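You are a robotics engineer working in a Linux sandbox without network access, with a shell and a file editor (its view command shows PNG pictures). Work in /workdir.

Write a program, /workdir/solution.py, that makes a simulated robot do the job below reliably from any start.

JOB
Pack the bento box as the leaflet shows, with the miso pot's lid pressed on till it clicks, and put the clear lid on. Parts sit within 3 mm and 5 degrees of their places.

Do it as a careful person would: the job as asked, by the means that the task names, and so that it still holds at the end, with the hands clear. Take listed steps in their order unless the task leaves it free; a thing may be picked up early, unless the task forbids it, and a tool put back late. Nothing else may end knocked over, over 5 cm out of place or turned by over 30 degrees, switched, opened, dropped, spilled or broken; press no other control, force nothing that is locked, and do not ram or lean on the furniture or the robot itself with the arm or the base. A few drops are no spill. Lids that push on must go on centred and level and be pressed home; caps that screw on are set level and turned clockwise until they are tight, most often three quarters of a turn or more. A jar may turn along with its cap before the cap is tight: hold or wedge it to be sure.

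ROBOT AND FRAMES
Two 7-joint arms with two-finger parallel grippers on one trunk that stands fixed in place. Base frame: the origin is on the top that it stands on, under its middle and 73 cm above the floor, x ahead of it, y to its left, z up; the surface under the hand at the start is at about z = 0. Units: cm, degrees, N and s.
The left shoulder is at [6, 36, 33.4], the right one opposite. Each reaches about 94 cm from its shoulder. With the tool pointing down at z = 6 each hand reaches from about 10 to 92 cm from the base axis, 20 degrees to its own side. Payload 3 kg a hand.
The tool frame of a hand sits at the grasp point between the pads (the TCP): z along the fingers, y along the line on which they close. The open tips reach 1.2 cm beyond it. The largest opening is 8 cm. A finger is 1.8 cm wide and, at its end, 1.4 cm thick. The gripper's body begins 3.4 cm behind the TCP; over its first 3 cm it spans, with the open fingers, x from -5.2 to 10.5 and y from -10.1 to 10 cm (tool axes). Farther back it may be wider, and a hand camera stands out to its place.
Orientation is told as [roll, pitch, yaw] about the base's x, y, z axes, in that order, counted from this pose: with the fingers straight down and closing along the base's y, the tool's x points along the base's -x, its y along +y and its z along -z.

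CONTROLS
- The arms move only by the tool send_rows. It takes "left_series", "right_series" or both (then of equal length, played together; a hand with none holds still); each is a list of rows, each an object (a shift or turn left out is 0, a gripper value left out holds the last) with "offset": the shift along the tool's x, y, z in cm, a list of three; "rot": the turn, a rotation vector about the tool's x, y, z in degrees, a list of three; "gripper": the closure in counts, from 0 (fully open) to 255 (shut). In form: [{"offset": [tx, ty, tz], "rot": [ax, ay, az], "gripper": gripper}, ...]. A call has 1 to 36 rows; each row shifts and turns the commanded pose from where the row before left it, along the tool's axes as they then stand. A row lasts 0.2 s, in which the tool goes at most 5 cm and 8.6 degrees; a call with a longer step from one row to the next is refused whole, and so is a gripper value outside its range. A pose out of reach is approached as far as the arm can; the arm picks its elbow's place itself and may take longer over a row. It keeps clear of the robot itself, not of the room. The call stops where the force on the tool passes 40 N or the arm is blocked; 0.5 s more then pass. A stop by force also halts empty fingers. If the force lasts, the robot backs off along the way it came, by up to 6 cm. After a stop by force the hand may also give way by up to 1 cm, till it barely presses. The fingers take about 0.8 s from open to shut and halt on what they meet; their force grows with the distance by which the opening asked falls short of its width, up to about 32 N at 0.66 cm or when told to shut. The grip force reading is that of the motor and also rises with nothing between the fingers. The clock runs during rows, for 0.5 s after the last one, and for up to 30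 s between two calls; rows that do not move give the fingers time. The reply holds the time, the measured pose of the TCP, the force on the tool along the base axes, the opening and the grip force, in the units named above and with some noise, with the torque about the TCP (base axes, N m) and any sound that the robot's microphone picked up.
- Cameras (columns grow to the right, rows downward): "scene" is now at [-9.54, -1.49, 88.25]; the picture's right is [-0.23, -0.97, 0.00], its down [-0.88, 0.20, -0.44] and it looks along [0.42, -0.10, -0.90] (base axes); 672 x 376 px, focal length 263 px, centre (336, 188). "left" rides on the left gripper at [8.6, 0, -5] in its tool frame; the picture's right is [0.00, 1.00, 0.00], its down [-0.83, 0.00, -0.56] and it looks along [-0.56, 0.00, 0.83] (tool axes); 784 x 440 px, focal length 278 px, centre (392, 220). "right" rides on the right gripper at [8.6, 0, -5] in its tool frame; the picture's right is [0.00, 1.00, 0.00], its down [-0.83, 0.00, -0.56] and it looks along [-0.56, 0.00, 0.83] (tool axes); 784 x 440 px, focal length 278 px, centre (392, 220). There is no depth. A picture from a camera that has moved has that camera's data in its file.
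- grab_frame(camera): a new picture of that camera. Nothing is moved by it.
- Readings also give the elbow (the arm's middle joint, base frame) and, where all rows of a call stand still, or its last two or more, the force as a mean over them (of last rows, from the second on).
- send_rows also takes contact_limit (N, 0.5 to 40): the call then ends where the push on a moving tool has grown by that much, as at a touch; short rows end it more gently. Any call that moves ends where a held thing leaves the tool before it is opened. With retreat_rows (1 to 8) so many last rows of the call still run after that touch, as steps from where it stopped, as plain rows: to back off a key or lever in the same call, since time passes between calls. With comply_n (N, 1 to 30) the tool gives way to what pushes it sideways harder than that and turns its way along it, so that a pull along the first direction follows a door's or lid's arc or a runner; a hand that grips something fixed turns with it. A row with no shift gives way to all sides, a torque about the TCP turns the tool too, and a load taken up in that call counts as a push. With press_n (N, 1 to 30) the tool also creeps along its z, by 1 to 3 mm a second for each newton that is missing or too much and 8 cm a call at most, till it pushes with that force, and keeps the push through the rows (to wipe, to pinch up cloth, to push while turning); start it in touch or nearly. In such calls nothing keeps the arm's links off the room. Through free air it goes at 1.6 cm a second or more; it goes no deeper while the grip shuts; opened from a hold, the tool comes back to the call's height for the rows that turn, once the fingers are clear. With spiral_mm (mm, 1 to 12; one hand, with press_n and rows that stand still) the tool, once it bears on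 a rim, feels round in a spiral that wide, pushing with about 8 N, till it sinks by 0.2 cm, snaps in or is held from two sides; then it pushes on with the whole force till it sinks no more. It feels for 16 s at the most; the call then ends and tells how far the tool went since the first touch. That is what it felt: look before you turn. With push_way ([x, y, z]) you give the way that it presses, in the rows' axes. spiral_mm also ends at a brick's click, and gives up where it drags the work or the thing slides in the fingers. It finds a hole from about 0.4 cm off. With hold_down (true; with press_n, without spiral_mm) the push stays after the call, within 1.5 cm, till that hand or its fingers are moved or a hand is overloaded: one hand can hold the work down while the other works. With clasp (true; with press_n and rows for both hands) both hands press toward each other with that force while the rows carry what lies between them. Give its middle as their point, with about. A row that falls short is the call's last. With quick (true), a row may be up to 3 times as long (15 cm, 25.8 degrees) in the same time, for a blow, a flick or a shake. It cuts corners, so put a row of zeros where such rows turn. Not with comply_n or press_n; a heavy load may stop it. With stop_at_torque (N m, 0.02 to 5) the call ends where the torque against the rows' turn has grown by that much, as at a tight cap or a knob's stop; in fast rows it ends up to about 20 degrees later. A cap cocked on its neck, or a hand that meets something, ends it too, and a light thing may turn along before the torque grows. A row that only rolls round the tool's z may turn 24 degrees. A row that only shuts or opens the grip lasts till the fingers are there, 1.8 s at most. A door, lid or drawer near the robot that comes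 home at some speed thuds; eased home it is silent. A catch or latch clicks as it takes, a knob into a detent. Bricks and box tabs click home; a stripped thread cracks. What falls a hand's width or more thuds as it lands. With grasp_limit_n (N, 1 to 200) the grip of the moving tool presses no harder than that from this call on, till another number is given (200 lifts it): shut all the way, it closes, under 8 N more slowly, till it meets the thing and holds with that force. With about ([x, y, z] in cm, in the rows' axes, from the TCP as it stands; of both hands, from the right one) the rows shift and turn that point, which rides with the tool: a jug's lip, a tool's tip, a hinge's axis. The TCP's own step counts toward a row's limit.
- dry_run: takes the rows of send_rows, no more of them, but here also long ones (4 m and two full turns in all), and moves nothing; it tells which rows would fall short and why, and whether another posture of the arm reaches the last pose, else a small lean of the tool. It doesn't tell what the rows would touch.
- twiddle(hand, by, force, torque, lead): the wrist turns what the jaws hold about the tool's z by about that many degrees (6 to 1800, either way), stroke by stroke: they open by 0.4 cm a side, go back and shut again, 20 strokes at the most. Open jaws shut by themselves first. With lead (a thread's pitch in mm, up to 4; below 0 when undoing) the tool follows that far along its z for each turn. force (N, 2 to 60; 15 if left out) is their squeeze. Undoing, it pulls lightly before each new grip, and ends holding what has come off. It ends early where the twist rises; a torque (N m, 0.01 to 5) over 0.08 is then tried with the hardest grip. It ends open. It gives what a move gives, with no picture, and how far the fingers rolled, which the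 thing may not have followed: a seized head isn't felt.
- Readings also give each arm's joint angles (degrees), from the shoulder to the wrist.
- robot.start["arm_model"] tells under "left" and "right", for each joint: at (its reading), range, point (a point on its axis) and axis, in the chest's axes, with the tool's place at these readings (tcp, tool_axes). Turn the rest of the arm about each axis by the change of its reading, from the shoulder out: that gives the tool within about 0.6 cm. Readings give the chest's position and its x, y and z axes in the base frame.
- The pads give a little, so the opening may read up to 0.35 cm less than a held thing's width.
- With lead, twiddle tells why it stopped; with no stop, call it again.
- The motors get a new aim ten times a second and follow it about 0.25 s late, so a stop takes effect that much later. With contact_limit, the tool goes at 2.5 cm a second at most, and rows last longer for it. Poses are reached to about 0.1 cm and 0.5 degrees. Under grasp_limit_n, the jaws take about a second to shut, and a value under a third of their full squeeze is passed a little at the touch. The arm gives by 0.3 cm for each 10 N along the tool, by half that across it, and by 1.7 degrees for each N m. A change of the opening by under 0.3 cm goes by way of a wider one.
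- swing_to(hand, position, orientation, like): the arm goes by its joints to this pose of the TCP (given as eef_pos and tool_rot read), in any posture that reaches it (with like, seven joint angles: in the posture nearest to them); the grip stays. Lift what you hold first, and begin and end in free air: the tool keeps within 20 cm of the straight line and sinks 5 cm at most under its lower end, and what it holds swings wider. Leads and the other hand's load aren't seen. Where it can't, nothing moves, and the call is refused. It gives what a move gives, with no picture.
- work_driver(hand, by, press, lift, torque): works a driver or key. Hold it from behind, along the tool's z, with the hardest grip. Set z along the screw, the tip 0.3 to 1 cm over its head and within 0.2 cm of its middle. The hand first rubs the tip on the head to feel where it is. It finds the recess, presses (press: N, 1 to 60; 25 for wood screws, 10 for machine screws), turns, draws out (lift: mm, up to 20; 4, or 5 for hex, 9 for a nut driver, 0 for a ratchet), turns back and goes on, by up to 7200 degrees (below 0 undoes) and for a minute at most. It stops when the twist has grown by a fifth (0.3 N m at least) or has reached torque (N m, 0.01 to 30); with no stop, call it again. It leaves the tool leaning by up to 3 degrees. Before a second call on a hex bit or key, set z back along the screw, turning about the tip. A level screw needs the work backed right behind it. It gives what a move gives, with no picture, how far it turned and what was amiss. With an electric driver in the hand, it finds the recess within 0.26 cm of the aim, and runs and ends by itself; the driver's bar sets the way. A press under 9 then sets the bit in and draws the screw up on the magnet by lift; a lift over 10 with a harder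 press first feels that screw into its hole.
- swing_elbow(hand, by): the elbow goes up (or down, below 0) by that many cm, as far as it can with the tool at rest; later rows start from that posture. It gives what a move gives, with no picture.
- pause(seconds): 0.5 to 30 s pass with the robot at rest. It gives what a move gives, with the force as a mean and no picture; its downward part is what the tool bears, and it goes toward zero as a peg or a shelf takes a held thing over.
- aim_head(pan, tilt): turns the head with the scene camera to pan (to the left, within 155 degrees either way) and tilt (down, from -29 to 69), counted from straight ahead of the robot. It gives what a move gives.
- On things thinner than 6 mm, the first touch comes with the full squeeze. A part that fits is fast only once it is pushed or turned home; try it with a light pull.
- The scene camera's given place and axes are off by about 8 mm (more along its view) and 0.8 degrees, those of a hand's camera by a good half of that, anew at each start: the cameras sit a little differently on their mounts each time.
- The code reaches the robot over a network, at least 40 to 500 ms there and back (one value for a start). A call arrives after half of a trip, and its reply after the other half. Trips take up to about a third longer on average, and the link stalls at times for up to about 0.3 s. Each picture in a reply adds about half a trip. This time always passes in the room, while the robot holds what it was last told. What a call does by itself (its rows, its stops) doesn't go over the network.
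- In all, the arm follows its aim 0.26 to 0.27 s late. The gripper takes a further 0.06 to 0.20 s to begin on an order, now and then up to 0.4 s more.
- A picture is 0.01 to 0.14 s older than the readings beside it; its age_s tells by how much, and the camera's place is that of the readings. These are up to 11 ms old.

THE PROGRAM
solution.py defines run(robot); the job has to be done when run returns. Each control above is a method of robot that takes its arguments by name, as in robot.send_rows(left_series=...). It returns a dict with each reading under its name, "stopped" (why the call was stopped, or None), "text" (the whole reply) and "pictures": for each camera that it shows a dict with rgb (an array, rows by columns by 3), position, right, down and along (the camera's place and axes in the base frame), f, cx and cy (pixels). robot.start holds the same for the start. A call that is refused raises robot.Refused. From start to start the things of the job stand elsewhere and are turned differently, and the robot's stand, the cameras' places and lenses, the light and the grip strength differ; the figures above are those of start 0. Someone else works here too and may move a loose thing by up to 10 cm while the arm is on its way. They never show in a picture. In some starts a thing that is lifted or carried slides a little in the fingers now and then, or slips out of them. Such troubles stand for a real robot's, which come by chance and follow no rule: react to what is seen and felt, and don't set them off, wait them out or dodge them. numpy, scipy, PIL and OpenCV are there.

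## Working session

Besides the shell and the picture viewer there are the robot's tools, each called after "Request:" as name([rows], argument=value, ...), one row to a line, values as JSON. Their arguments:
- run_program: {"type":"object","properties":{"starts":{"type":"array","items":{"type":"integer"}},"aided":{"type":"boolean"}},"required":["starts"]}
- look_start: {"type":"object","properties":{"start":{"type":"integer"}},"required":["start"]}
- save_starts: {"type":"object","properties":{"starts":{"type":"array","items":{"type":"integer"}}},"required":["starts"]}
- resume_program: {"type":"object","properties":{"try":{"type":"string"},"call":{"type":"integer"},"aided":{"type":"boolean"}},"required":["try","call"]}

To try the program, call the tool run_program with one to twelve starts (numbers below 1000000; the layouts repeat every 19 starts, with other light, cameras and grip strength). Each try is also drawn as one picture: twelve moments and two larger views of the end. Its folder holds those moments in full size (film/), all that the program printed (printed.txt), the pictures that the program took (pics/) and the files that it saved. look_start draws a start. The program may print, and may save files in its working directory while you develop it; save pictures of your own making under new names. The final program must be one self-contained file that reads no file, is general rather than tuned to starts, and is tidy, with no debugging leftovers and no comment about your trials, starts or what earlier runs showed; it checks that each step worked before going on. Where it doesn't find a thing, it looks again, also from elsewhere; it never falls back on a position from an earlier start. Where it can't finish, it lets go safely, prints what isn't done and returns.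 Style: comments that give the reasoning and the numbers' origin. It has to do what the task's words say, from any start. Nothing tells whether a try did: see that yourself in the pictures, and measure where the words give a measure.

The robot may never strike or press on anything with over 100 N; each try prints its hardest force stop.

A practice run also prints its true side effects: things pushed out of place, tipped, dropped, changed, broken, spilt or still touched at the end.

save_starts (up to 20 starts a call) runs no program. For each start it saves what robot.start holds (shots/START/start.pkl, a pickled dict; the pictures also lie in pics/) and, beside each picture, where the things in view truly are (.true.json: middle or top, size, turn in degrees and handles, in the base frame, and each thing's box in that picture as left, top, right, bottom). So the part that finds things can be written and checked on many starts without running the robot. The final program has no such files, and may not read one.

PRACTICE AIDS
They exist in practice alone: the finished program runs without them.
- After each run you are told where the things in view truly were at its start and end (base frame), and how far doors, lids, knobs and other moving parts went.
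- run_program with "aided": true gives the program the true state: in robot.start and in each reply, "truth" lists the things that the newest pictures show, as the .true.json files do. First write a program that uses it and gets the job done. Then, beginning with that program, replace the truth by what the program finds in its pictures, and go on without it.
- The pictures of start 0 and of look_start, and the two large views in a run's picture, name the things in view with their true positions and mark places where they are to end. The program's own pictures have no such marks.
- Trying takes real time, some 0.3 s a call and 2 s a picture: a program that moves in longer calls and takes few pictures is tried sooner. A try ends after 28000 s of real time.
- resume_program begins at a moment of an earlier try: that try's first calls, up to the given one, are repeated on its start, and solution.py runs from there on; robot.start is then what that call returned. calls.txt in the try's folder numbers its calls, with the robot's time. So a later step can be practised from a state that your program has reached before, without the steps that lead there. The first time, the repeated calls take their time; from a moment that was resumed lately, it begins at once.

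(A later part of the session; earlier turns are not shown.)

```bash
cd /workdir && ls && wc -l src/*.py && cat build.sh && cat src/00_head.py
```

```text
build.sh
dev
pics
runs
shots
solution.py
src
src_v1
src_v2
start0
tools
view
   162 src/00_head.py
   292 src/10_arm.py
    27 src/20_truth.py
   450 src/20_vision.py
   274 src/22_tumbled.py
    59 src/25_dev.py
  1241 src/30_job.py
  2505 total
#!/bin/bash
cd /workdir
if [ "$1" = final ]; then cat src/00_head.py src/10_arm.py src/20_vision.py src/22_tumbled.py src/30_job.py | grep -v '# DEV$' > solution.py
else cat src/00_head.py src/10_arm.py src/20_vision.py src/22_tumbled.py src/25_dev.py src/30_job.py $1 > solution.py; fi
(cd /tmp && python3 -c "import runpy;runpy.run_path('/workdir/solution.py')"); python3 -m pyflakes solution.py 2>/dev/null | head
"""Packs the bento box as its leaflet shows. Units: cm, degrees, N."""
from collections import namedtuple
from dataclasses import dataclass
from itertools import product

import cv2
import numpy as np
from scipy.ndimage import gaussian_filter1d, minimum_filter1d
from scipy.optimize import least_squares
from scipy.spatial.distance import cdist
from scipy.spatial.transform import Rotation

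# An upright thing's pose is [x, y, height of its foot, yaw]. That of a tumbled thing or of a
# tool is [x, y, z, yaw, pitch, roll]; a tool's pitch is a lean about the line on which it closes.


@dataclass(frozen=True)
class Part:
    name: str
    size: tuple          # along its own x, y and z; the fingers close along y
    period: int          # turn after which it is the same again; 0 for a round thing
    bite: float = 0.0    # how far the finger tips go down past its top
    force: float = 8.0   # squeeze: food is soft, the cups are thin
    drop: float = 0.0    # height from which it is let go in the box

    @property
    def large(self):
        return self.size[0] > 10


@dataclass(eq=False)
class Thing:
    part: Part
    pose: np.ndarray
    place: np.ndarray = None   # in the box's frame, once it has been packed
    home: np.ndarray = None    # where it last stood before it was lifted
    fallen: bool = False       # whether it has ever fallen, or fallen over

    @property
    def tumbled(self):
        return len(self.pose) == 6

    @property
    def middle(self):
        return middle_of(self.part, self.pose)


# The fingers flare out 1.9 cm above their tips and would wedge against the box's wall,
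# so the wide pieces are held by their top and let go a little above the floor.
BOX = Part('bento box', (24.4, 18.4, 4.8), 180)
LONG_DIVIDER = Part('long divider', (23.4, 0.4, 3.8), 180, 1.7, 200)
SHORT_DIVIDER = Part('short divider', (17.4, 0.4, 3.8), 180, 1.7, 200)
RICE = Part('rice roll', (3.0, 5.0, 3.0), 180, 0.9, 8, 0.25)
OMELETTE = Part('omelette slice', (3.2, 4.8, 2.4), 180, 0.75, 8, 0.45)
GREEN_CUP = Part('green side cup', (4.75, 4.75, 2.1), 0, 0.55, 5, 0.5)
ORANGE_CUP = Part('orange side cup', (4.75, 4.75, 2.1), 0, 0.55, 5, 0.5)
MEATBALL = Part('meatball', (3.1, 3.1, 2.8), 0, 1.55, 3)
TOMATO = Part('cherry tomato', (2.9, 2.9, 2.6), 0, 1.45, 6)
SUSHI = Part('sushi roll', (3.1, 3.1, 2.6), 360, 1.6, 6, 0.15)
POT = Part('miso pot', (2.8, 2.8, 2.6), 0, 1.6, 8, 0.15)
POT_LID = Part('pot lid', (3.1, 3.1, 1.1), 0, 0.8, 200)
CLEAR_LID = Part('bento lid', (25.4, 19.4, 3.3), 180, 1.3, 200)
SHEET = Part('leaflet', (42.0, 0.0, 26.2), 180)   # its pose is that of its lower edge

FLOOR = 0.5        # the box's floor above the table
RIM = 4.8          # and its rim
CUP_RIM = 2.6      # a side cup's rim, in the box
RACK = 1.0         # the dividers' foot in their rack
BOARD = 0.8        # the chopping board's top above the table
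COVERED = 3.8      # the clear lid's foot when it is home on the box
LEAN = 0.577       # the leaflet leans back by 30 degrees: this much for each cm of height

DIVIDERS = (LONG_DIVIDER, SHORT_DIVIDER)
CUPS = (GREEN_CUP, ORANGE_CUP)
BALLS = (TOMATO, MEATBALL)
# What sits in or on another part, and how far above that part's foot.
SEATS = {MEATBALL: (ORANGE_CUP, 0.4), TOMATO: (GREEN_CUP, 0.4), POT_LID: (POT, 2.0)}

# The leaflet's steps in their order, each with its place as measured on the
# leaflet's plan: from the box's middle to the right, away from the reader, up, turn.
LEAFLET = [
    (LONG_DIVIDER, (0, 0, FLOOR, 0)),
    (SHORT_DIVIDER, (0, 0, FLOOR, 90)),
    (RICE, (-9.6, 4.5, FLOOR, 0)),
    (RICE, (-6.0, 4.5, FLOOR, 0)),
    (RICE, (-2.4, 4.5, FLOOR, 0)),
    (OMELETTE, (-8.3, -4.5, FLOOR, 0)),
    (OMELETTE, (-3.7, -4.5, FLOOR, 0)),
    (ORANGE_CUP, (8.7, 4.5, FLOOR, 0)),
    (GREEN_CUP, (3.3, 4.5, FLOOR, 0)),
    (MEATBALL, (8.7, 4.5, FLOOR + 0.4, 0)),
    (TOMATO, (3.3, 4.5, FLOOR + 0.4, 0)),
    (SUSHI, (2.4, -4.5, FLOOR, 0)),
    (SUSHI, (6.0, -4.5, FLOOR, 0)),
    (POT, (9.6, -4.5, FLOOR, 0)),
    (POT_LID, (9.6, -4.5, FLOOR + 2.0, 0)),
    (CLEAR_LID, (0, 0, COVERED, 0)),
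]


class Trouble(Exception):
    """A step that could not be done."""


def wrap(angle, period=360):
    return (angle + period / 2) % period - period / 2


def heading(yaw):
    return np.array([np.cos(np.radians(yaw)), np.sin(np.radians(yaw))])


def bearing(vector):
    return np.degrees(np.arctan2(vector[1], vector[0]))


def apart(a, b):
    """Distance between two places, seen from above."""
    return float(np.hypot(a[0] - b[0], a[1] - b[1]))


def attitude(pose):
    return Rotation.from_euler('ZYX', np.append(pose[3:], [0, 0])[:3], degrees=True)


def placed(pose, points):
    """Points of a thing's own frame, in the base frame."""
    return np.asarray(points, float) @ attitude(pose).as_matrix().T + pose[:3]


def frame(pose):
    """A pose as a 4 x 4 matrix. A tool's frame is then that of an upright thing in its grip."""
    return np.block([[attitude(pose).as_matrix(), np.c_[pose[:3]]], [0, 0, 0, 1]])


def pose_of(matrix):
    return np.append(matrix[:3, 3], Rotation.from_matrix(matrix[:3, :3]).as_euler('ZYX', degrees=True))


def tilt(pose):
    return np.degrees(np.arccos(np.clip(frame(pose)[2, 2], -1, 1)))


def middle_of(part, pose):
    return placed(pose, [0, 0, part.size[2] / 2])


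def compose(pose, inner):
    """The pose of what sits at `inner` in the frame of a thing at `pose`."""
    if len(pose) == 6:
        return pose_of(frame(pose) @ frame(inner))
    return np.r_[placed(pose, inner[:3]), pose[3] + inner[3], inner[4:]]


def relative(pose, other):
    """The pose `other` in the frame of a thing at `pose`."""
    if len(pose) == 6:
        return pose_of(np.linalg.inv(frame(pose)) @ frame(other))
    c, s = heading(pose[3])
    x, y, z = other[:3] - pose[:3]
    return np.r_[c * x + s * y, c * y - s * x, z, other[3] - pose[3], other[4:]]
```

```bash
cd /workdir && cat src/10_arm.py
```

```text
# ------------------------------------------------------------------ the arms

SHOULDERS = {'left': np.array([6.0, 36.0, 33.4]), 'right': np.array([6.0, -36.0, 33.4])}
CAMERA_MOUNT = np.array([8.62, 0.0, -5.05])
CAMERA_DOWN = 34.2   # the pitch at which a hand's camera looks straight down
TIP = 1.2            # the finger tips beyond the TCP
FARTHEST = 66.0      # x that the wrist's top may reach: the wall behind the leaflet is at 75
TRAVEL = 8.5         # TCP height at which the finger tips clear the box's rim by 2.5 cm


def tool_axes(yaw, pitch, roll=0.0):
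    turn = Rotation.from_euler('xyz', [roll, pitch, yaw], degrees=True)
    return turn.as_matrix() @ np.diag([-1.0, 1.0, -1.0])


def tool_for_camera(x, y, z, yaw, pitch):
    """The tool's pose that puts its camera at x, y, z."""
    return np.r_[np.array([x, y, z]) - tool_axes(yaw, pitch) @ CAMERA_MOUNT, yaw, pitch, 0]


def raised(tool, z):
    return np.r_[tool[:2], z, tool[3:]]


def swung(tool, pivot, turn):
    """The tool's pose after a turn (a rotation vector in the base's axes) about a point."""
    rotation = Rotation.from_rotvec(turn, degrees=True)
    axes = rotation.as_matrix() @ tool_axes(*tool[3:]) @ tool_axes(0, 0)
    roll, pitch, yaw = Rotation.from_matrix(axes).as_euler('xyz', degrees=True)
    return np.r_[pivot + rotation.apply(tool[:3] - pivot), tool[3] + wrap(yaw - tool[3]), pitch, roll]


def hand_blocks(opening):
    """The hand as blocks (lowest and highest corner) in the tool's frame, for y >= 0.

    The first three are the body, the electronics and the camera; the others make
    a finger, which is 1.4 thick and from 1.9 above its tip flares by 0.7 for each cm.
    """
    blocks = [[[-2.7, -1, -12], [2.7, 10.1, -3.4]],
              [[-5.7, -1, -12], [-2.7, 3.5, -5.2]],
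              [[2.7, -1, -12], [11.0, 2.4, -5.7]]]
    for flare in (0, 0.15, 0.3, 0.45, 0.6, 0.75, 0.9, 1.2):
        lowest = TIP - (1.85 + flare / 0.7 if flare else 0)
        blocks.append([[-0.9, opening / 2, -3.4], [0.9, opening / 2 + 1.38 + flare, lowest]])
    return np.array(blocks)


# Points along the lower edges of the hand's body; with them, the finger tips and the wrist.
BODY = np.array([[x, side * high[1], high[2]] for low, high in hand_blocks(0)[:3]
                 for x in (low[0], high[0]) for side in np.linspace(-1, 1, 5)])
HAND = np.vstack([BODY, [-0.9, 0, TIP], [0.9, 0, TIP],
                  *([*5.5 * heading(turn), z] for turn in range(0, 360, 45) for z in (-12, -21, -31))])


class Arm:
    """One arm. Rows are steps from the commanded pose, so that pose is tracked here."""

    def __init__(self, robot, side):
        self.robot, self.side = robot, side
        self.sign = 1 if side == 'right' else -1
        self.shoulder = SHOULDERS[side]
        self.other_shoulder = SHOULDERS['left' if side == 'right' else 'right']
        self.aim = np.zeros(6)
        self.holding = False
        self.clicks = 0
        self.leaflet = None   # its pose, once it has been seen
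        self._read(robot.start)
        self._adopt()

    def _read(self, reply):
        def reading(name):
            return reply[f'{self.side}_{name}']
        roll, pitch, yaw = reading('tool_rot')
        self.at = np.r_[reading('eef_pos'), self.aim[3] + wrap(yaw - self.aim[3]), pitch, roll]
        self.opening = reading('opening')
        self.joints = reading('joint angles')
        text = reply.get('text', '')
        self.text = text  # DEV
        self.force = np.array(reply.get(f'{self.side}_mean force', reading('wrist_force')))  # DEV
        self.torque = np.array(reading('torque'))  # DEV
        self.clicks += any(line.startswith('heard') and ('snap' in line or 'click' in line)
                           for line in text.splitlines())
        if 'left the tool' in text or self.opening < 0.15:
            self.holding = False

    def _adopt(self):
        """After a stop, or a pose out of reach, the robot goes on from where it is."""
        self.aim = self.at.copy()

    def _rows(self, way, step, turn):
        """Rows through the poses of `way`, each with the pose that it ends at."""
        rows, last, axes = [], self.aim, tool_axes(*self.aim[3:])
        for goal in way:
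            start = last
            count = max(np.linalg.norm(goal[:3] - start[:3]) / step,
                        np.linalg.norm(goal[3:] - start[3:]) / turn, 1)
            for pose in np.linspace(start, goal, int(np.ceil(count)) + 1)[1:]:
                new_axes = tool_axes(*pose[3:])
                rot = Rotation.from_matrix(axes.T @ new_axes).as_rotvec(degrees=True)
                row = {'offset': (axes.T @ (pose[:3] - last[:3])).tolist(), 'rot': rot.tolist()}
                rows.append((row, pose))
                last, axes = pose, new_axes
        return rows

    def _send(self, rows, **options):
        reply = self.robot.send_rows(**{f'{self.side}_series': rows}, **options)
        self._read(reply)
        return reply['stopped']

    def move(self, *way, step=4.0, opening=None, **options):
        """Goes through the poses in straight lines. Tells whether it got to the last."""
        rows = self._rows([np.asarray(pose, float) for pose in way], step, turn=6.5)
        if opening is not None:
            # The fingers are empty; under a grasp limit they would close too slowly.
            rows[0][0]['gripper'], options['grasp_limit_n'] = self._counts(opening), 200
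        for first in range(0, len(rows), 36):
            batch = rows[first:first + 36]
            self.aim = batch[-1][1]
            stopped = self._send([row for row, _ in batch], **options)
            if (stopped or np.linalg.norm(self.at[:3] - self.aim[:3]) > 0.6
                    or np.abs(self.at[3:] - self.aim[3:]).max() > 3):
                self._adopt()
                return False
        return True

    def feel_to(self, goal, limit=3.0, step=0.5):
        """Goes slowly to `goal`, unless it touches something with `limit` first."""
        return self.move(self.aim + goal - self.at, step=step, contact_limit=limit)

    def trim(self, goal, within=0.06, level=0.12):
        """Takes out what is read to be left of the way to `goal`. Tells whether it moved freely.

        The joints stick and slip by about 1 mm, so a full correction would overshoot.
        """
        for _ in range(5 if level > 0.1 else 8):
            error = goal - self.at
            if np.hypot(*error[:2]) < within and abs(error[2]) < level and abs(error[3]) < 5 * within:
                break
            if not self.move(self.aim + 0.65 * error, contact_limit=3):
                return False
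        return True

    def drag(self, shift, force):
        """Moves by `shift` while pressing down; the first rows let the push build up."""
        self.move(*[self.aim] * 3, self.aim + shift, step=0.1, press_n=force)
        self._adopt()

    @staticmethod
    def _counts(opening):
        return int(round(255 * (1 - min(max(opening, 0), 8) / 8)))

    def open_to(self, opening):
        self.holding = False
        if self._send([{'gripper': self._counts(opening)}]):
            self._adopt()

    def shut(self, force):
        if self._send([{'gripper': 255}], grasp_limit_n=force):
            self._adopt()

    def rest(self, seconds=0.5):
        self._read(self.robot.pause(seconds=seconds))

    def azimuth(self, place):
        return bearing(place[:2] - self.shoulder[:2])

    def yaw_for(self, place, yaw):
        """`yaw` plus the whole turns that the last joint needs (its range: -209 to 119)."""
        middle = self.azimuth(place) + self.sign * 45
        return middle + wrap(yaw - middle)

    def reach(self, tool):
        """How far (cm) a pose lies within what the arm reaches with its elbow up.

        From the arm's model: the wrist is 20.7 behind the TCP and 8.8 to the side
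        of the tool's axis, and can be from 21.1 to 71.9 away from the shoulder.
        """
        along = tool_axes(*tool[3:])[:, 2]
        flange = tool[:3] - 20.7 * along - self.shoulder
        outward = np.append(flange[:2], 0)
        outward -= (outward @ along) * along
        wrist = np.linalg.norm(flange - 8.8 * outward / np.linalg.norm(outward))
        return min(wrist - 21.3, 70.5 - wrist)

    def room(self, tool):
        """How much farther ahead a pose could lie, before the back wall or the leaflet is too near."""
        axes = tool_axes(*tool[3:])
        room = FARTHEST - tool[0] + 31 * axes[0, 2]
        if self.leaflet is None:
            return room
        x, y, z = attitude(self.leaflet).inv().apply(HAND @ axes.T + tool[:3] - self.leaflet[:3]).T
        facing = (np.abs(x) < SHEET.size[0] / 2 + 1.5) & (z < SHEET.size[2] + 1.5)
        return (LEAN * z - y - 0.8)[facing].min(initial=room)

    def ease(self, tool):
        """Like `reach`, with the room ahead and the last joint's range counted in."""
        return min(self.reach(tool), 3 * self.room(tool) + 0.1,
                   (150 - abs(tool[3] - self.azimuth(tool) - self.sign * 45)) / 10)

    def base_gap(self, tool):
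        """How far the hand's body is from the axis of the other arm's base; it needs about 10 cm."""
        points = BODY @ tool_axes(*tool[3:]).T + tool[:3]
        return np.hypot(*(points[:, :2] - self.other_shoulder[:2]).T).min()

    def eased(self, tool):
        """A pose shifted till it is in easy reach, and clear of what is ahead and of the other arm's base."""
        tool = tool + [min(self.room(tool), 0), 0, 0, 0, 0, 0]
        for _ in range(40):
            if self.reach(tool) < 1.5:
                tool[:2] += heading(self.azimuth(tool)) * (1 if apart(tool, self.shoulder) < 50 else -1)
            elif self.base_gap(tool) < 12:
                tool[:2] += heading(bearing(tool[:2] - self.other_shoulder[:2]))
            else:
                break
        return tool + [min(self.room(tool), 0), 0, 0, 0, 0, 0]

    def can_follow(self, *way):
        """Asks the robot whether all of this way is in reach and clear of itself."""
        rows = [row for row, _ in self._rows(way, step=25.0, turn=60.0)]
        return 'fall short' not in self.robot.dry_run(**{f'{self.side}_series': rows})['text']

    def route(self, start, goal, height=TRAVEL):
        """A way from one pose to another: up, across and down.

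        It bends round the arm's own shoulder, which the tool can't come near. Near the
        other arm's base it goes straight in and out, and turns only from 25 cm off,
        where even the clear lid's corners pass.
        """
        height = max(height, min(start[2], goal[2]))
        rise, arrive = (raised(pose, max(height, pose[2])) for pose in (start, goal))
        leave, come = rise.copy(), arrive.copy()
        for pose in (leave, come):
            away = pose[:2] - self.other_shoulder[:2]
            pose[:2] += heading(bearing(away)) * max(25 - np.hypot(*away), 0)
        across = np.linspace(leave, come, int(max(apart(leave, come) / 12, abs(come[3] - leave[3]) / 20)) + 2)
        nearest = min(apart(leave, self.shoulder), apart(come, self.shoulder), 40)
        for pose in across[1:-1]:
            pose[:2] += heading(self.azimuth(pose)) * max(nearest - apart(pose, self.shoulder), 0)
            pose[:] = self.eased(pose)
        way, last = [], start
        for pose in [rise, *across, arrive, goal]:
            if np.abs(pose - last).max() > 0.02:
                way.append(pose)
                last = pose
        return way or [goal]

    def travel(self, goal, height=TRAVEL, **options):
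        return self.move(*self.route(self.aim, np.asarray(goal, float), height), **options)

    def rise(self, height=TRAVEL, step=1.5):
        """Goes straight up, to `height` and by 3 cm at least."""
        return self.move(raised(self.aim, max(height, self.aim[2] + 3)), step=step)

    def swing(self, x, y, z, yaw):
        """Goes by the joints to an upright pose, with the elbow in the upright plane through it.

        The two links are 32.66 and 39.28 long. The hand has to be empty.
        """
        pose = np.array([x, y, z, yaw, 0, 0], float)
        azimuth, out, up = self.azimuth(pose), apart(pose, self.shoulder) - 8.8, z - 12.7
        span = min(np.hypot(out, up), 70)
        elbow = 206.8 - np.degrees(np.arccos((32.66**2 + 39.28**2 - span**2) / (2 * 32.66 * 39.28)))
        upper = bearing([up, out]) - 14.6 - np.degrees(
            np.arccos((32.66**2 + span**2 - 39.28**2) / (2 * 32.66 * span)))
        like = [self.sign * azimuth, upper, 0, elbow, 0, 180 - upper - elbow, self.sign * (azimuth - yaw)]
        self.rise(16, 4)
        try:
            self._read(self.robot.swing_to(hand=self.side, position=pose[:3].tolist(),
                                           orientation=[0, 0, float(wrap(yaw))],
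                                           like=[float(angle) for angle in like]))
        except self.robot.Refused:
            return False
        self.at[3] = yaw + wrap(self.at[3] - yaw)
        self.aim = pose if np.abs(self.at - pose).max() < 1 else self.at.copy()
        return self.aim is pose

    def lift_elbow(self, sunk=40):
        """Near its shoulder the arm lets its elbow sink outward, where it could meet a wall."""
        if abs(self.joints[2]) >= sunk:
            radius = np.clip(apart(self.aim, self.shoulder), 36, 65)
            place = self.shoulder[:2] + radius * heading(self.azimuth(self.aim))
            self.swing(*place, 22, self.yaw_for(place, self.aim[3]))

    def park(self):
        """Waits on its own side of the table, so high that the other arm passes below."""
        spot = np.r_[(50.0, -37, 58) if self.side == 'right' else (42.0, 46, 42), 0, 0, 0]
        if np.abs(self.aim - spot).max() < 1:
            return
        self.rise(16, 4)
        if not (self.travel(spot, height=16) or self.swing(*spot[:4])):
            raise Trouble(f'the {self.side} arm does not get out of the way')
```

```bash
cd /workdir && sed -n 1,420p src/30_job.py
```

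```text
# ------------------------------------------------------------------ gripping

# tool: the tool's pose; width: of the thing between the fingers; opening: before
# closing; flaw: what speaks against it, on the scale of `Packer.effort`.
Grip = namedtuple('Grip', 'arm tool width opening flaw', defaults=[0.0])
HOVER = 4.6   # the last look is taken from this far above a grip
MEETING = np.array([34.0, 0.0, 22.0])   # where a divider changes hands: well within both arms' reach


def clearance(tool, opening, obstacles):
    """Least distance between the hand and the obstacles' points, or the board's level."""
    axes, blocks = tool_axes(*tool[3:]), hand_blocks(opening)
    lowest = tool[2] + np.minimum(blocks[:3, 0] * axes[2], blocks[:3, 1] * axes[2]).sum(1).min()
    points = (obstacles[np.hypot(*(obstacles[:, :2] - tool[:2]).T) < 15] - tool[:3]) @ axes
    points[:, 1] = np.abs(points[:, 1])
    beyond = np.maximum(blocks[:, None, 0] - points, points - blocks[:, None, 1])
    gaps = np.linalg.norm(np.maximum(beyond, 0), axis=2) + np.minimum(beyond.max(2), 0)
    return min(gaps.min(initial=9.0), lowest - BOARD)


def wall_points(part, pose, inset=0.0):
    """Points all over a thing's sides."""
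    a, b, height = np.array(part.size) - [2 * inset, 2 * inset, 0]
    if part is CLEAR_LID:
        height = 1.3
    if part.period == 180:
        corners = np.array([[a, b], [-a, b], [-a, -b], [a, -b], [a, b]]) / 2
        edge = np.vstack([np.linspace(p, q, int(apart(p, q) / 0.6) + 2)
                          for p, q in zip(corners, corners[1:])])
    else:
        edge = heading(np.arange(0, 360, 15)).T * a / 2
    return placed(pose, np.vstack([np.c_[edge, np.full(len(edge), z)] for z in np.arange(height, 0, -1.0)]))


def covers(part, pose, point, margin=0.0):
    """Whether a point lies within a thing's outline, seen from above."""
    middle = middle_of(part, pose)
    x, y, z = np.abs(attitude(pose).inv().apply(np.append(point[:2] - middle[:2], 0)))
    a, b, c = np.array(part.size) / 2 + margin
    return z < c and (x < a and y < b if part.period == 180 else np.hypot(x, y) < a)


def lowest_tip(tool, opening):
    return placed(tool, list(product((-0.9, 0.9), (-opening / 2 - 1.4, opening / 2 + 1.4), [-TIP])))[:, 2].min()


def drawn_back(tool, by):
    """The pose `by` cm higher in the plane between the fingers."""
    return np.r_[placed(tool * [1, 1, 1, 1, 0, 1], [0, 0, by]), tool[3:]]


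def holds(part):
    """Every way in which fingers can close on a part, in its own frame.

    Each is the hand's turn, roll and lean, the width between the fingers and the point that they meet.
    """
    height = part.size[2]
    if part is CLEAR_LID:
        return [((turn, 0, lean), 1.2, (0, 0, height)) for turn in (0, 180) for lean in (0, 15, 25, 33, 40)]
    if part in DIVIDERS:
        # One that has to change hands is held 7 cm off its middle, to leave room for the other hand.
        return [((turn, roll, 0), height if roll % 180 else part.size[1], (x, 0, height / 2 + 1.5 * heading(roll)[0]))
                for turn in (0, 180) for roll in (0, 90, 180, 270) for x in ((-7, 7) if roll else (0, -3, 3, -6, 6))]
    turns = [*product(range(0, 360, 90 if part.period == 180 else 15), [0]), (0, 90), (0, -90)]
    return [((turn, roll, lean), height if roll else part.size[turn % 180 == 0], (0, 0, height / 2))
            for turn, roll in turns for lean in range(-180, 180, 5)]


def tool_to_put(goal, held, like):
    """The tool's pose, near `like`, that brings a thing held at `held` (in its frame) to `goal`."""
    tool = np.r_[compose(goal, relative(held, np.zeros(4))), like[4:]]
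    tool[3] = like[3] + wrap(tool[3] - like[3])
    return tool


# ------------------------------------------------------------------ the table

# Places from which the hand's camera looks down to search the table; the first
# three take in all of it, the others look past what the fingers may have hidden.
STATIONS = [(38, -5, 40), (40, -33, 34), (31, 20, 34),
            (46, 8, 34), (38, 28, 30), (46, -18, 32), (28, -32, 32), (22, 8, 30), (48, -40, 36)]
# Things that are easily told go first; a doubtful one can't then be taken to lie on them.
SEARCH_ORDER = (CLEAR_LID, POT_LID, GREEN_CUP, ORANGE_CUP, OMELETTE, SUSHI, RICE, POT,
                LONG_DIVIDER, SHORT_DIVIDER, TOMATO, MEATBALL)
SURE = 0.4    # likeness times the outline's support, above which a thing counts as seen


class Table:
    """What is where, as seen by the hands' cameras."""

    def __init__(self, robot):
        self.robot = robot
        self.arms = {side: Arm(robot, side) for side in ('right', 'left')}
        self.mounts, self.colours = {}, {}
        self.arm = None      # the one at work; the other waits out of its way
        self.box = None
        self.things = []

    @property
    def other(self):
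        return next(arm for arm in self.arms.values() if arm is not self.arm)

    def look(self, load=3.3):
        arm = self.arm
        picture = self.robot.grab_frame(camera=arm.side)['pictures'][arm.side]
        view = View(picture, arm.at[:3], self.mounts.get(arm.side, np.zeros(6)), arm.opening, load * arm.holding)
        self.colours[arm.side] = table_colour(view, self.colours.get(arm.side))
        if self.colours[arm.side] is None:
            raise Trouble('the table is not to be seen')
        view.balance(self.colours[arm.side])
        return view

    def look_from(self, x, y, z, yaw=0.0, pitch=CAMERA_DOWN):
        """Looks with the camera there, or as near to that as the arm gets with ease."""
        arm = self.arm
        tool = tool_for_camera(x, y, z, yaw, pitch)
        tool[3] = arm.yaw_for(tool, yaw)
        arm.travel(arm.eased(tool), opening=None if arm.holding else 8)
        return self.look()

    def look_down_on(self, place, z, pitch=24.0):
        """Looks straight down on a place, with as little turning of the hand as will do.

        At the usual pitch the place shows well clear of the fingers.
        """
        arm = self.arm
        if arm.holding:
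            # A load is kept level, so the camera stands back instead.
            back = (z - RIM) * np.tan(np.radians(25.5 - arm.aim[4]))
            return self.look_from(*place[:2] - back * heading(arm.aim[3]), z, *arm.aim[3:5])

        def awkwardness(yaw):
            tool = tool_for_camera(*place[:2], z, yaw, pitch)
            return (abs(yaw - arm.aim[3]) + 60 * max(0, 3 - arm.ease(tool))
                    + 60 * max(0, 12 - arm.base_gap(tool)))
        yaws = [arm.aim[3], *arm.sign * np.arange(0.0, 181, 45)]
        return self.look_from(*place[:2], z, min(yaws, key=awkwardness), pitch)

    def look_round(self, place, z):
        """Four pictures of a place: from above, and from 29 degrees to both sides and behind."""
        views = [self.look_down_on(place, z)]
        yaw = self.arm.aim[3]
        for turn, pitch in ((90, 24), (180, 5), (270, 24)):
            views.append(self.look_from(*place[:2] + 0.55 * z * heading(yaw + turn), z, yaw, pitch))
        return views

    def use(self, arm):
        if arm is self.arm:
            return
        for other in self.arms.values():
            if other is not arm:
                other.park()
        self.arm = arm
        if self.box is None:
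            # The hand starts above the leaflet, which stands 26 cm high.
            arm.move(raised(arm.aim, max(arm.aim[2], 34)))
        elif arm.side not in self.mounts:
            self.calibrate()

    def calibrate(self):
        """Finds how the camera really sits on the hand: it may be off by up to 1 cm.

        Shifted views tell the camera's turn, turned views its shift.
        """
        s = self.arm.sign
        for _ in range(3):
            views = [self.look_from(self.box[0] + dx, self.box[1] + dy, *rest) for dx, dy, *rest in (
                (3, 14 * s, 27), (3, -14 * s, 27), (-6, 0, 20, 0, 0),
                (0, -11 * s, 19, 90 * s, 0), (9, 0, 20, 180 * s, 0))]
            mount, box, agreement = calibrate(views, self.box)
            note('calibrated', self.arm.side, mount, box, agreement)  # DEV
            # The box may have been moved between the pictures; one more has to bear them out.
            if agreement > 0.4:
                self.mounts[self.arm.side] = mount
                self.set_box(box)
                self.locate_box()
                if apart(box, self.box) < 0.25:
                    return
            else:
                self.find_box()
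        raise Trouble('the box does not keep still enough to set the camera by')

    def packed(self, part):
        return next((thing for thing in self.things if thing.part is part and thing.place is not None), None)

    def seat(self, part):
        """The packed thing that `part` belongs in or on, if any."""
        return self.packed(SEATS[part][0]) if part in SEATS else None

    def foot_height(self, view, part, pose):
        """What a thing stands on: its seat, the box's floor, the rack, the board or the table."""
        if part in (BOX, CLEAR_LID):
            return 0.0
        if self.seat(part) and apart(self.seat(part).pose, pose) < 1.5:
            return FLOOR + SEATS[part][1]
        if covers(BOX, self.box, pose):
            return FLOOR
        if part in DIVIDERS:
            return RACK
        around = view.project(pose[:3] * [1, 1, 0] + ring(*np.add(part.size[:2], 1.6), BOARD))[None]
        board, table = (view.sample(view.paint(paint), around).sum() for paint in ('board', 'table'))
        return BOARD if board > table else 0.0

    @staticmethod
    def measure(view, part, pose):
        """Fits a thing that is near `pose`. Gives its pose, and how sure it is to be there."""
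        pose, agreement = fit(view, part, pose, (0, 1, 3) if part.period == 180 else (0, 1))
        if part is SUSHI:
            turn = filling_turn(view, pose)
            if turn is None:
                return pose, 0.0
            pose[3] += wrap(turn - pose[3])
        return pose, agreement * min(likeness(view, part, pose), 1)

    def candidates(self, view, part, middle, radius):
        """(sureness, pose) of all that looks like `part` near a place, the surest first."""
        level = {BOX: 0, CLEAR_LID: 0, LONG_DIVIDER: RACK, SHORT_DIVIDER: RACK}.get(part, BOARD / 2)
        found = []
        for pose in matches(view, part, middle, radius, level):
            foot = self.foot_height(view, part, pose)
            ray = pose[:3] + [0, 0, part.size[2] * 0.7] - view.position
            pose[:3] += ray * (foot - level) / ray[2]
            pose, sureness = self.measure(view, part, pose)
            found.append((sureness, pose))
        return sorted(found, key=lambda entry: -entry[0])

    def taken(self, part, pose, but=None):
        """Whether this place is known to hold another thing that `part` doesn't stack with."""
        stacks = [{top, seat} for top, (seat, _) in SEATS.items()]
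        return any(covers(thing.part, thing.pose, pose, 0.5) or covers(part, pose, thing.middle)
                   for thing in self.things
                   if thing is not but and not (thing.place is not None and {part, thing.part} in stacks))

    def believable(self, sureness, pose):
        """The box's walls mirror things, so it takes more to believe in one there."""
        return sureness > SURE + 0.15 * covers(BOX, self.box, pose, 1.0)

    def find_box(self):
        for station in STATIONS:
            view = self.look_from(*station)
            for pose in matches(view, BOX, view.position, 22, 0)[:2]:
                # Till the camera is set, the box may seem 1 cm too high or too low.
                pose, agreement = fit(view, BOX, pose, (0, 1, 2, 3), 1.0)
                if agreement * likeness(view, BOX, pose) > 0.65:
                    self.set_box(pose * [1, 1, 0, 1])
                    return
        raise Trouble('the box is not to be found')

    def find_leaflet(self):
        """It stands beyond the box, where a leaning hand could meet it."""
        for shift in (0, 12, -12):
            view = self.look_from(self.box[0] + 8, self.box[1] + shift, 40, 0, 20)
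            for pose in matches(view, SHEET, self.box + [26, 0, 0, 0], 16, 0)[:2]:
                pose, agreement = fit(view, SHEET, pose, reach=1.5)
                note('leaflet', pose, agreement, likeness(view, SHEET, pose))  # DEV
                if agreement * likeness(view, SHEET, pose) > SURE:
                    for arm in self.arms.values():
                        arm.leaflet = pose
                    return
        raise Trouble('the leaflet is not to be found')

    def set_box(self, pose):
        """The box is the same both ways round; its x axis is taken to point to the right."""
        pose[3] = -90 + wrap(pose[3] + 90, 180)
        for thing in self.things:
            if covers(BOX, self.box, thing.middle):
                thing.pose = compose(pose, relative(self.box, thing.pose))
        self.box = pose

    def see_box(self, view):
        """Measures the box again. Tells whether the picture showed it well."""
        pose, sureness = fit(view, BOX, self.box, reach=0.5)
        if sureness < 0.55:
            for sureness, pose in self.candidates(view, BOX, self.box, 13)[:1]:
                sureness -= 0.1
        note('   box', pose - self.box, sureness, DEV.error(BOX, pose))  # DEV
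        if sureness >= 0.55:
            self.set_box(pose)
        return sureness >= 0.55

    def locate_box(self):
        """Measures the box with all of its rim in view, looking again if it has moved."""
        low = 31 if self.arm.holding else 26
        for z in (low, low + 9, low + 2):
            before = self.box
            if (self.see_box(self.look_down_on(self.box, z, CAMERA_DOWN))
                    and apart(before, self.box) < 2 and z < low + 9):
                return
        self.find_box()

    def box_still(self, view):
        """Whether a close, slanting picture (good to 0.2 cm) shows the box where it was."""
        pose, agreement = fit(view, BOX, self.box, reach=0.5, strict=False)
        note('   box still?', pose - self.box, agreement, DEV.error(BOX, self.box))  # DEV
        return agreement > 0.45 and apart(pose, self.box) < 0.3 and abs(pose[3] - self.box[3]) < 1.3

    def survey(self):
        """Finds all that is still to be packed, looking from one station after another."""
        wanted = [part for part, _ in LEAFLET]
        self.things = [thing for thing in self.things if thing.place is not None]
        for thing in self.things:
            wanted.remove(thing.part)
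        views = [self.look_from(*station) for station in STATIONS[:2]]
        for station in STATIONS[2:]:
            views.append(self.look_from(*station))
            for part in SEARCH_ORDER:
                found = [entry for view in views if part in wanted
                         for entry in self.candidates(view, part, view.position, 0.75 * view.position[2])]
                for sureness, pose in sorted(found, key=lambda entry: -entry[0]):
                    if part in wanted and not self.taken(part, pose) and self.believable(sureness, pose):
                        self.things.append(Thing(part, pose))
                        wanted.remove(part)
                        note('found', part.name, pose, sureness, DEV.error(part, pose))  # DEV
            if not wanted:
                return
            views = []
        raise Trouble('not found: ' + ', '.join(part.name for part in wanted))

    def seek(self, view, thing, near, radius):
        """(sureness, pose) of the best match for an upright thing near a place that is not another thing."""
        return next((entry for entry in self.candidates(view, thing.part, near, radius)
                     if not self.taken(thing.part, entry[1], thing)), (0.0, thing.pose))

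    def see(self, view, thing, radius=13.0):
        """Measures a thing again, where it was or else near by. Tells whether it was seen."""
        part = thing.part
        pose, sureness = self.measure(view, part, thing.pose)
        if sureness < SURE + 0.15:
            other = self.seek(view, thing, thing.pose, radius)
            if other[0] > sureness + 0.1:
                sureness, pose = other
        note('   see', part.name, pose, '%.2f' % sureness, DEV.error(part, pose))  # DEV
        if sureness > SURE:
            pose[3] = thing.pose[3] + (wrap(pose[3] - thing.pose[3], part.period) if part.period else 0)
            thing.pose = pose
        return sureness > SURE

    def see_divider(self, thing):
        """Measures the loose dividers near this one. Tells whether it was seen.

        With an end hidden, one passes for the other; so each has to show both its ends.
        """
        around = thing.pose
        for back, z in ((3.5, 24), (7.0, 27), (0.5, 22)):
            view = self.look_from(around[0] - back, around[1], z, wrap(around[3] + 90, 180), 14)
            for divider in self.things:
                if divider.part in DIVIDERS and divider.place is None and not divider.tumbled:
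                    poses = (between_ends(view, divider.part, pose)
                             for sureness, pose in self.candidates(view, divider.part, around, 13) if sureness > SURE)
                    pose = next((pose for pose in poses if pose is not None), None)
                    note('   ends', divider.part.name, None if pose is None else DEV.error(divider.part, pose))  # DEV
                    if pose is not None:
                        divider.pose = np.append(pose[:3], divider.pose[3] + wrap(pose[3] - divider.pose[3], 180))
            if thing.pose is not around:
                return True
        return False

    def inspect(self, thing):
        """Measures the box, then a thing in it (a ball with its cup) from above. Tells whether it was seen."""
        self.locate_box()
        # The lamp may glare in one picture, so the next is taken from a little aside.
        for shift, z in (((0, 0), 18), ((1.5, 1.5), 21), ((-1.5, -1.5), 17), ((0, 0), 24)):
            view = self.look_down_on(thing.pose[:2] + shift, z)
            if self.see(view, thing, 2.0):
                cup = self.seat(thing.part) if thing.part in BALLS else None
                group = [thing, cup] if cup and self.see(view, cup, 2.0) else [thing]
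                # The rim in the same picture cancels the arm's error, but the part
                # of it that shows from so near is too small to be trusted far.
                rim, agreement = fit(view, BOX, self.box, reach=0.2)
                note('   rim', rim - self.box, agreement)  # DEV
                if agreement > 0.3 and apart(rim, self.box) < 0.2 and abs(rim[3] - self.box[3]) < 0.6:
                    for each in group:
                        each.pose = compose(self.box, relative(rim, each.pose))
                return True
        return False

    def clues(self, views, thing):
        known = [Thing(BOX, self.box), Thing(SHEET, self.arm.leaflet), *self.things]
        return [Clues(view, thing.part, [other for other in known if other is not thing]) for view in views]

    def examine(self, thing, near):
        """Looks all round a place for a thing that may lie anyhow. Tells whether it is there."""
        part = thing.part
        for radius in (12, 5) if part.large else (6, 3):
            views = self.look_round(near, 32 if part.large else 18)
            # A fall may have pushed the neighbours about.
            for other in self.things:
                if not (other is thing or other.tumbled or other.part.large) and apart(other.pose, near) < 8:
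                    self.see(views[0], other, 2.5)
            clues = self.clues(views, thing)
            score, pose = best_pose(clues, part, near, radius)
            aside, near = apart(near, middle_of(part, pose)), middle_of(part, pose)
            note('   examine', part.name, '%.2f' % score, near, pose[3:], 'tilt %.0f' % tilt(pose), DEV.lying(part, near))  # DEV
            if score < FAINT.get(part, 0.55):
                return False
            if aside < radius / 2:
                break
        expected, thing.pose = frame(thing.pose)[:3, 2], self.standing(clues, part, pose)
        if part in MARKED and tilt(thing.pose) < 40:
            upright = is_marked(views[0], part, thing.pose) == MARKED[part]
        else:
            # On its side it hides both faces; a wrong guess shows once it has been stood up.
            upright = part not in MARKED or frame(pose)[:3, 2] @ expected > 0
        if not upright:
            thing.pose = rolled(part, thing.pose, 180)
        thing.fallen |= thing.tumbled
        note('   LIES', thing.pose, 'tilt %.0f' % tilt(thing.pose))  # DEV
        return True

    def standing(self, clues, part, pose):
        """The upright pose of a thing, if standing on the ground agrees with the pictures about as well as `pose`."""
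        if part in DIVIDERS or tilt(pose) > 32:
            return pose
        level = np.r_[middle_of(part, pose)[:2], 0, pose[3]]
        level[2] = self.foot_height(clues[0].view, part, level)
        (free, _), (score, refined) = refine(clues, part, pose, 0), refine(clues, part, level, [1, 1, 0, 0, 0, 1])
        if score < 0.85 * free and (tilt(pose) > 2 or abs(pose[2] - level[2]) > 0.6):
            return pose
        measured = [self.measure(clue.view, part, refined[:4]) for clue in clues]
        level, sureness = max(measured, key=lambda entry: entry[1])
```

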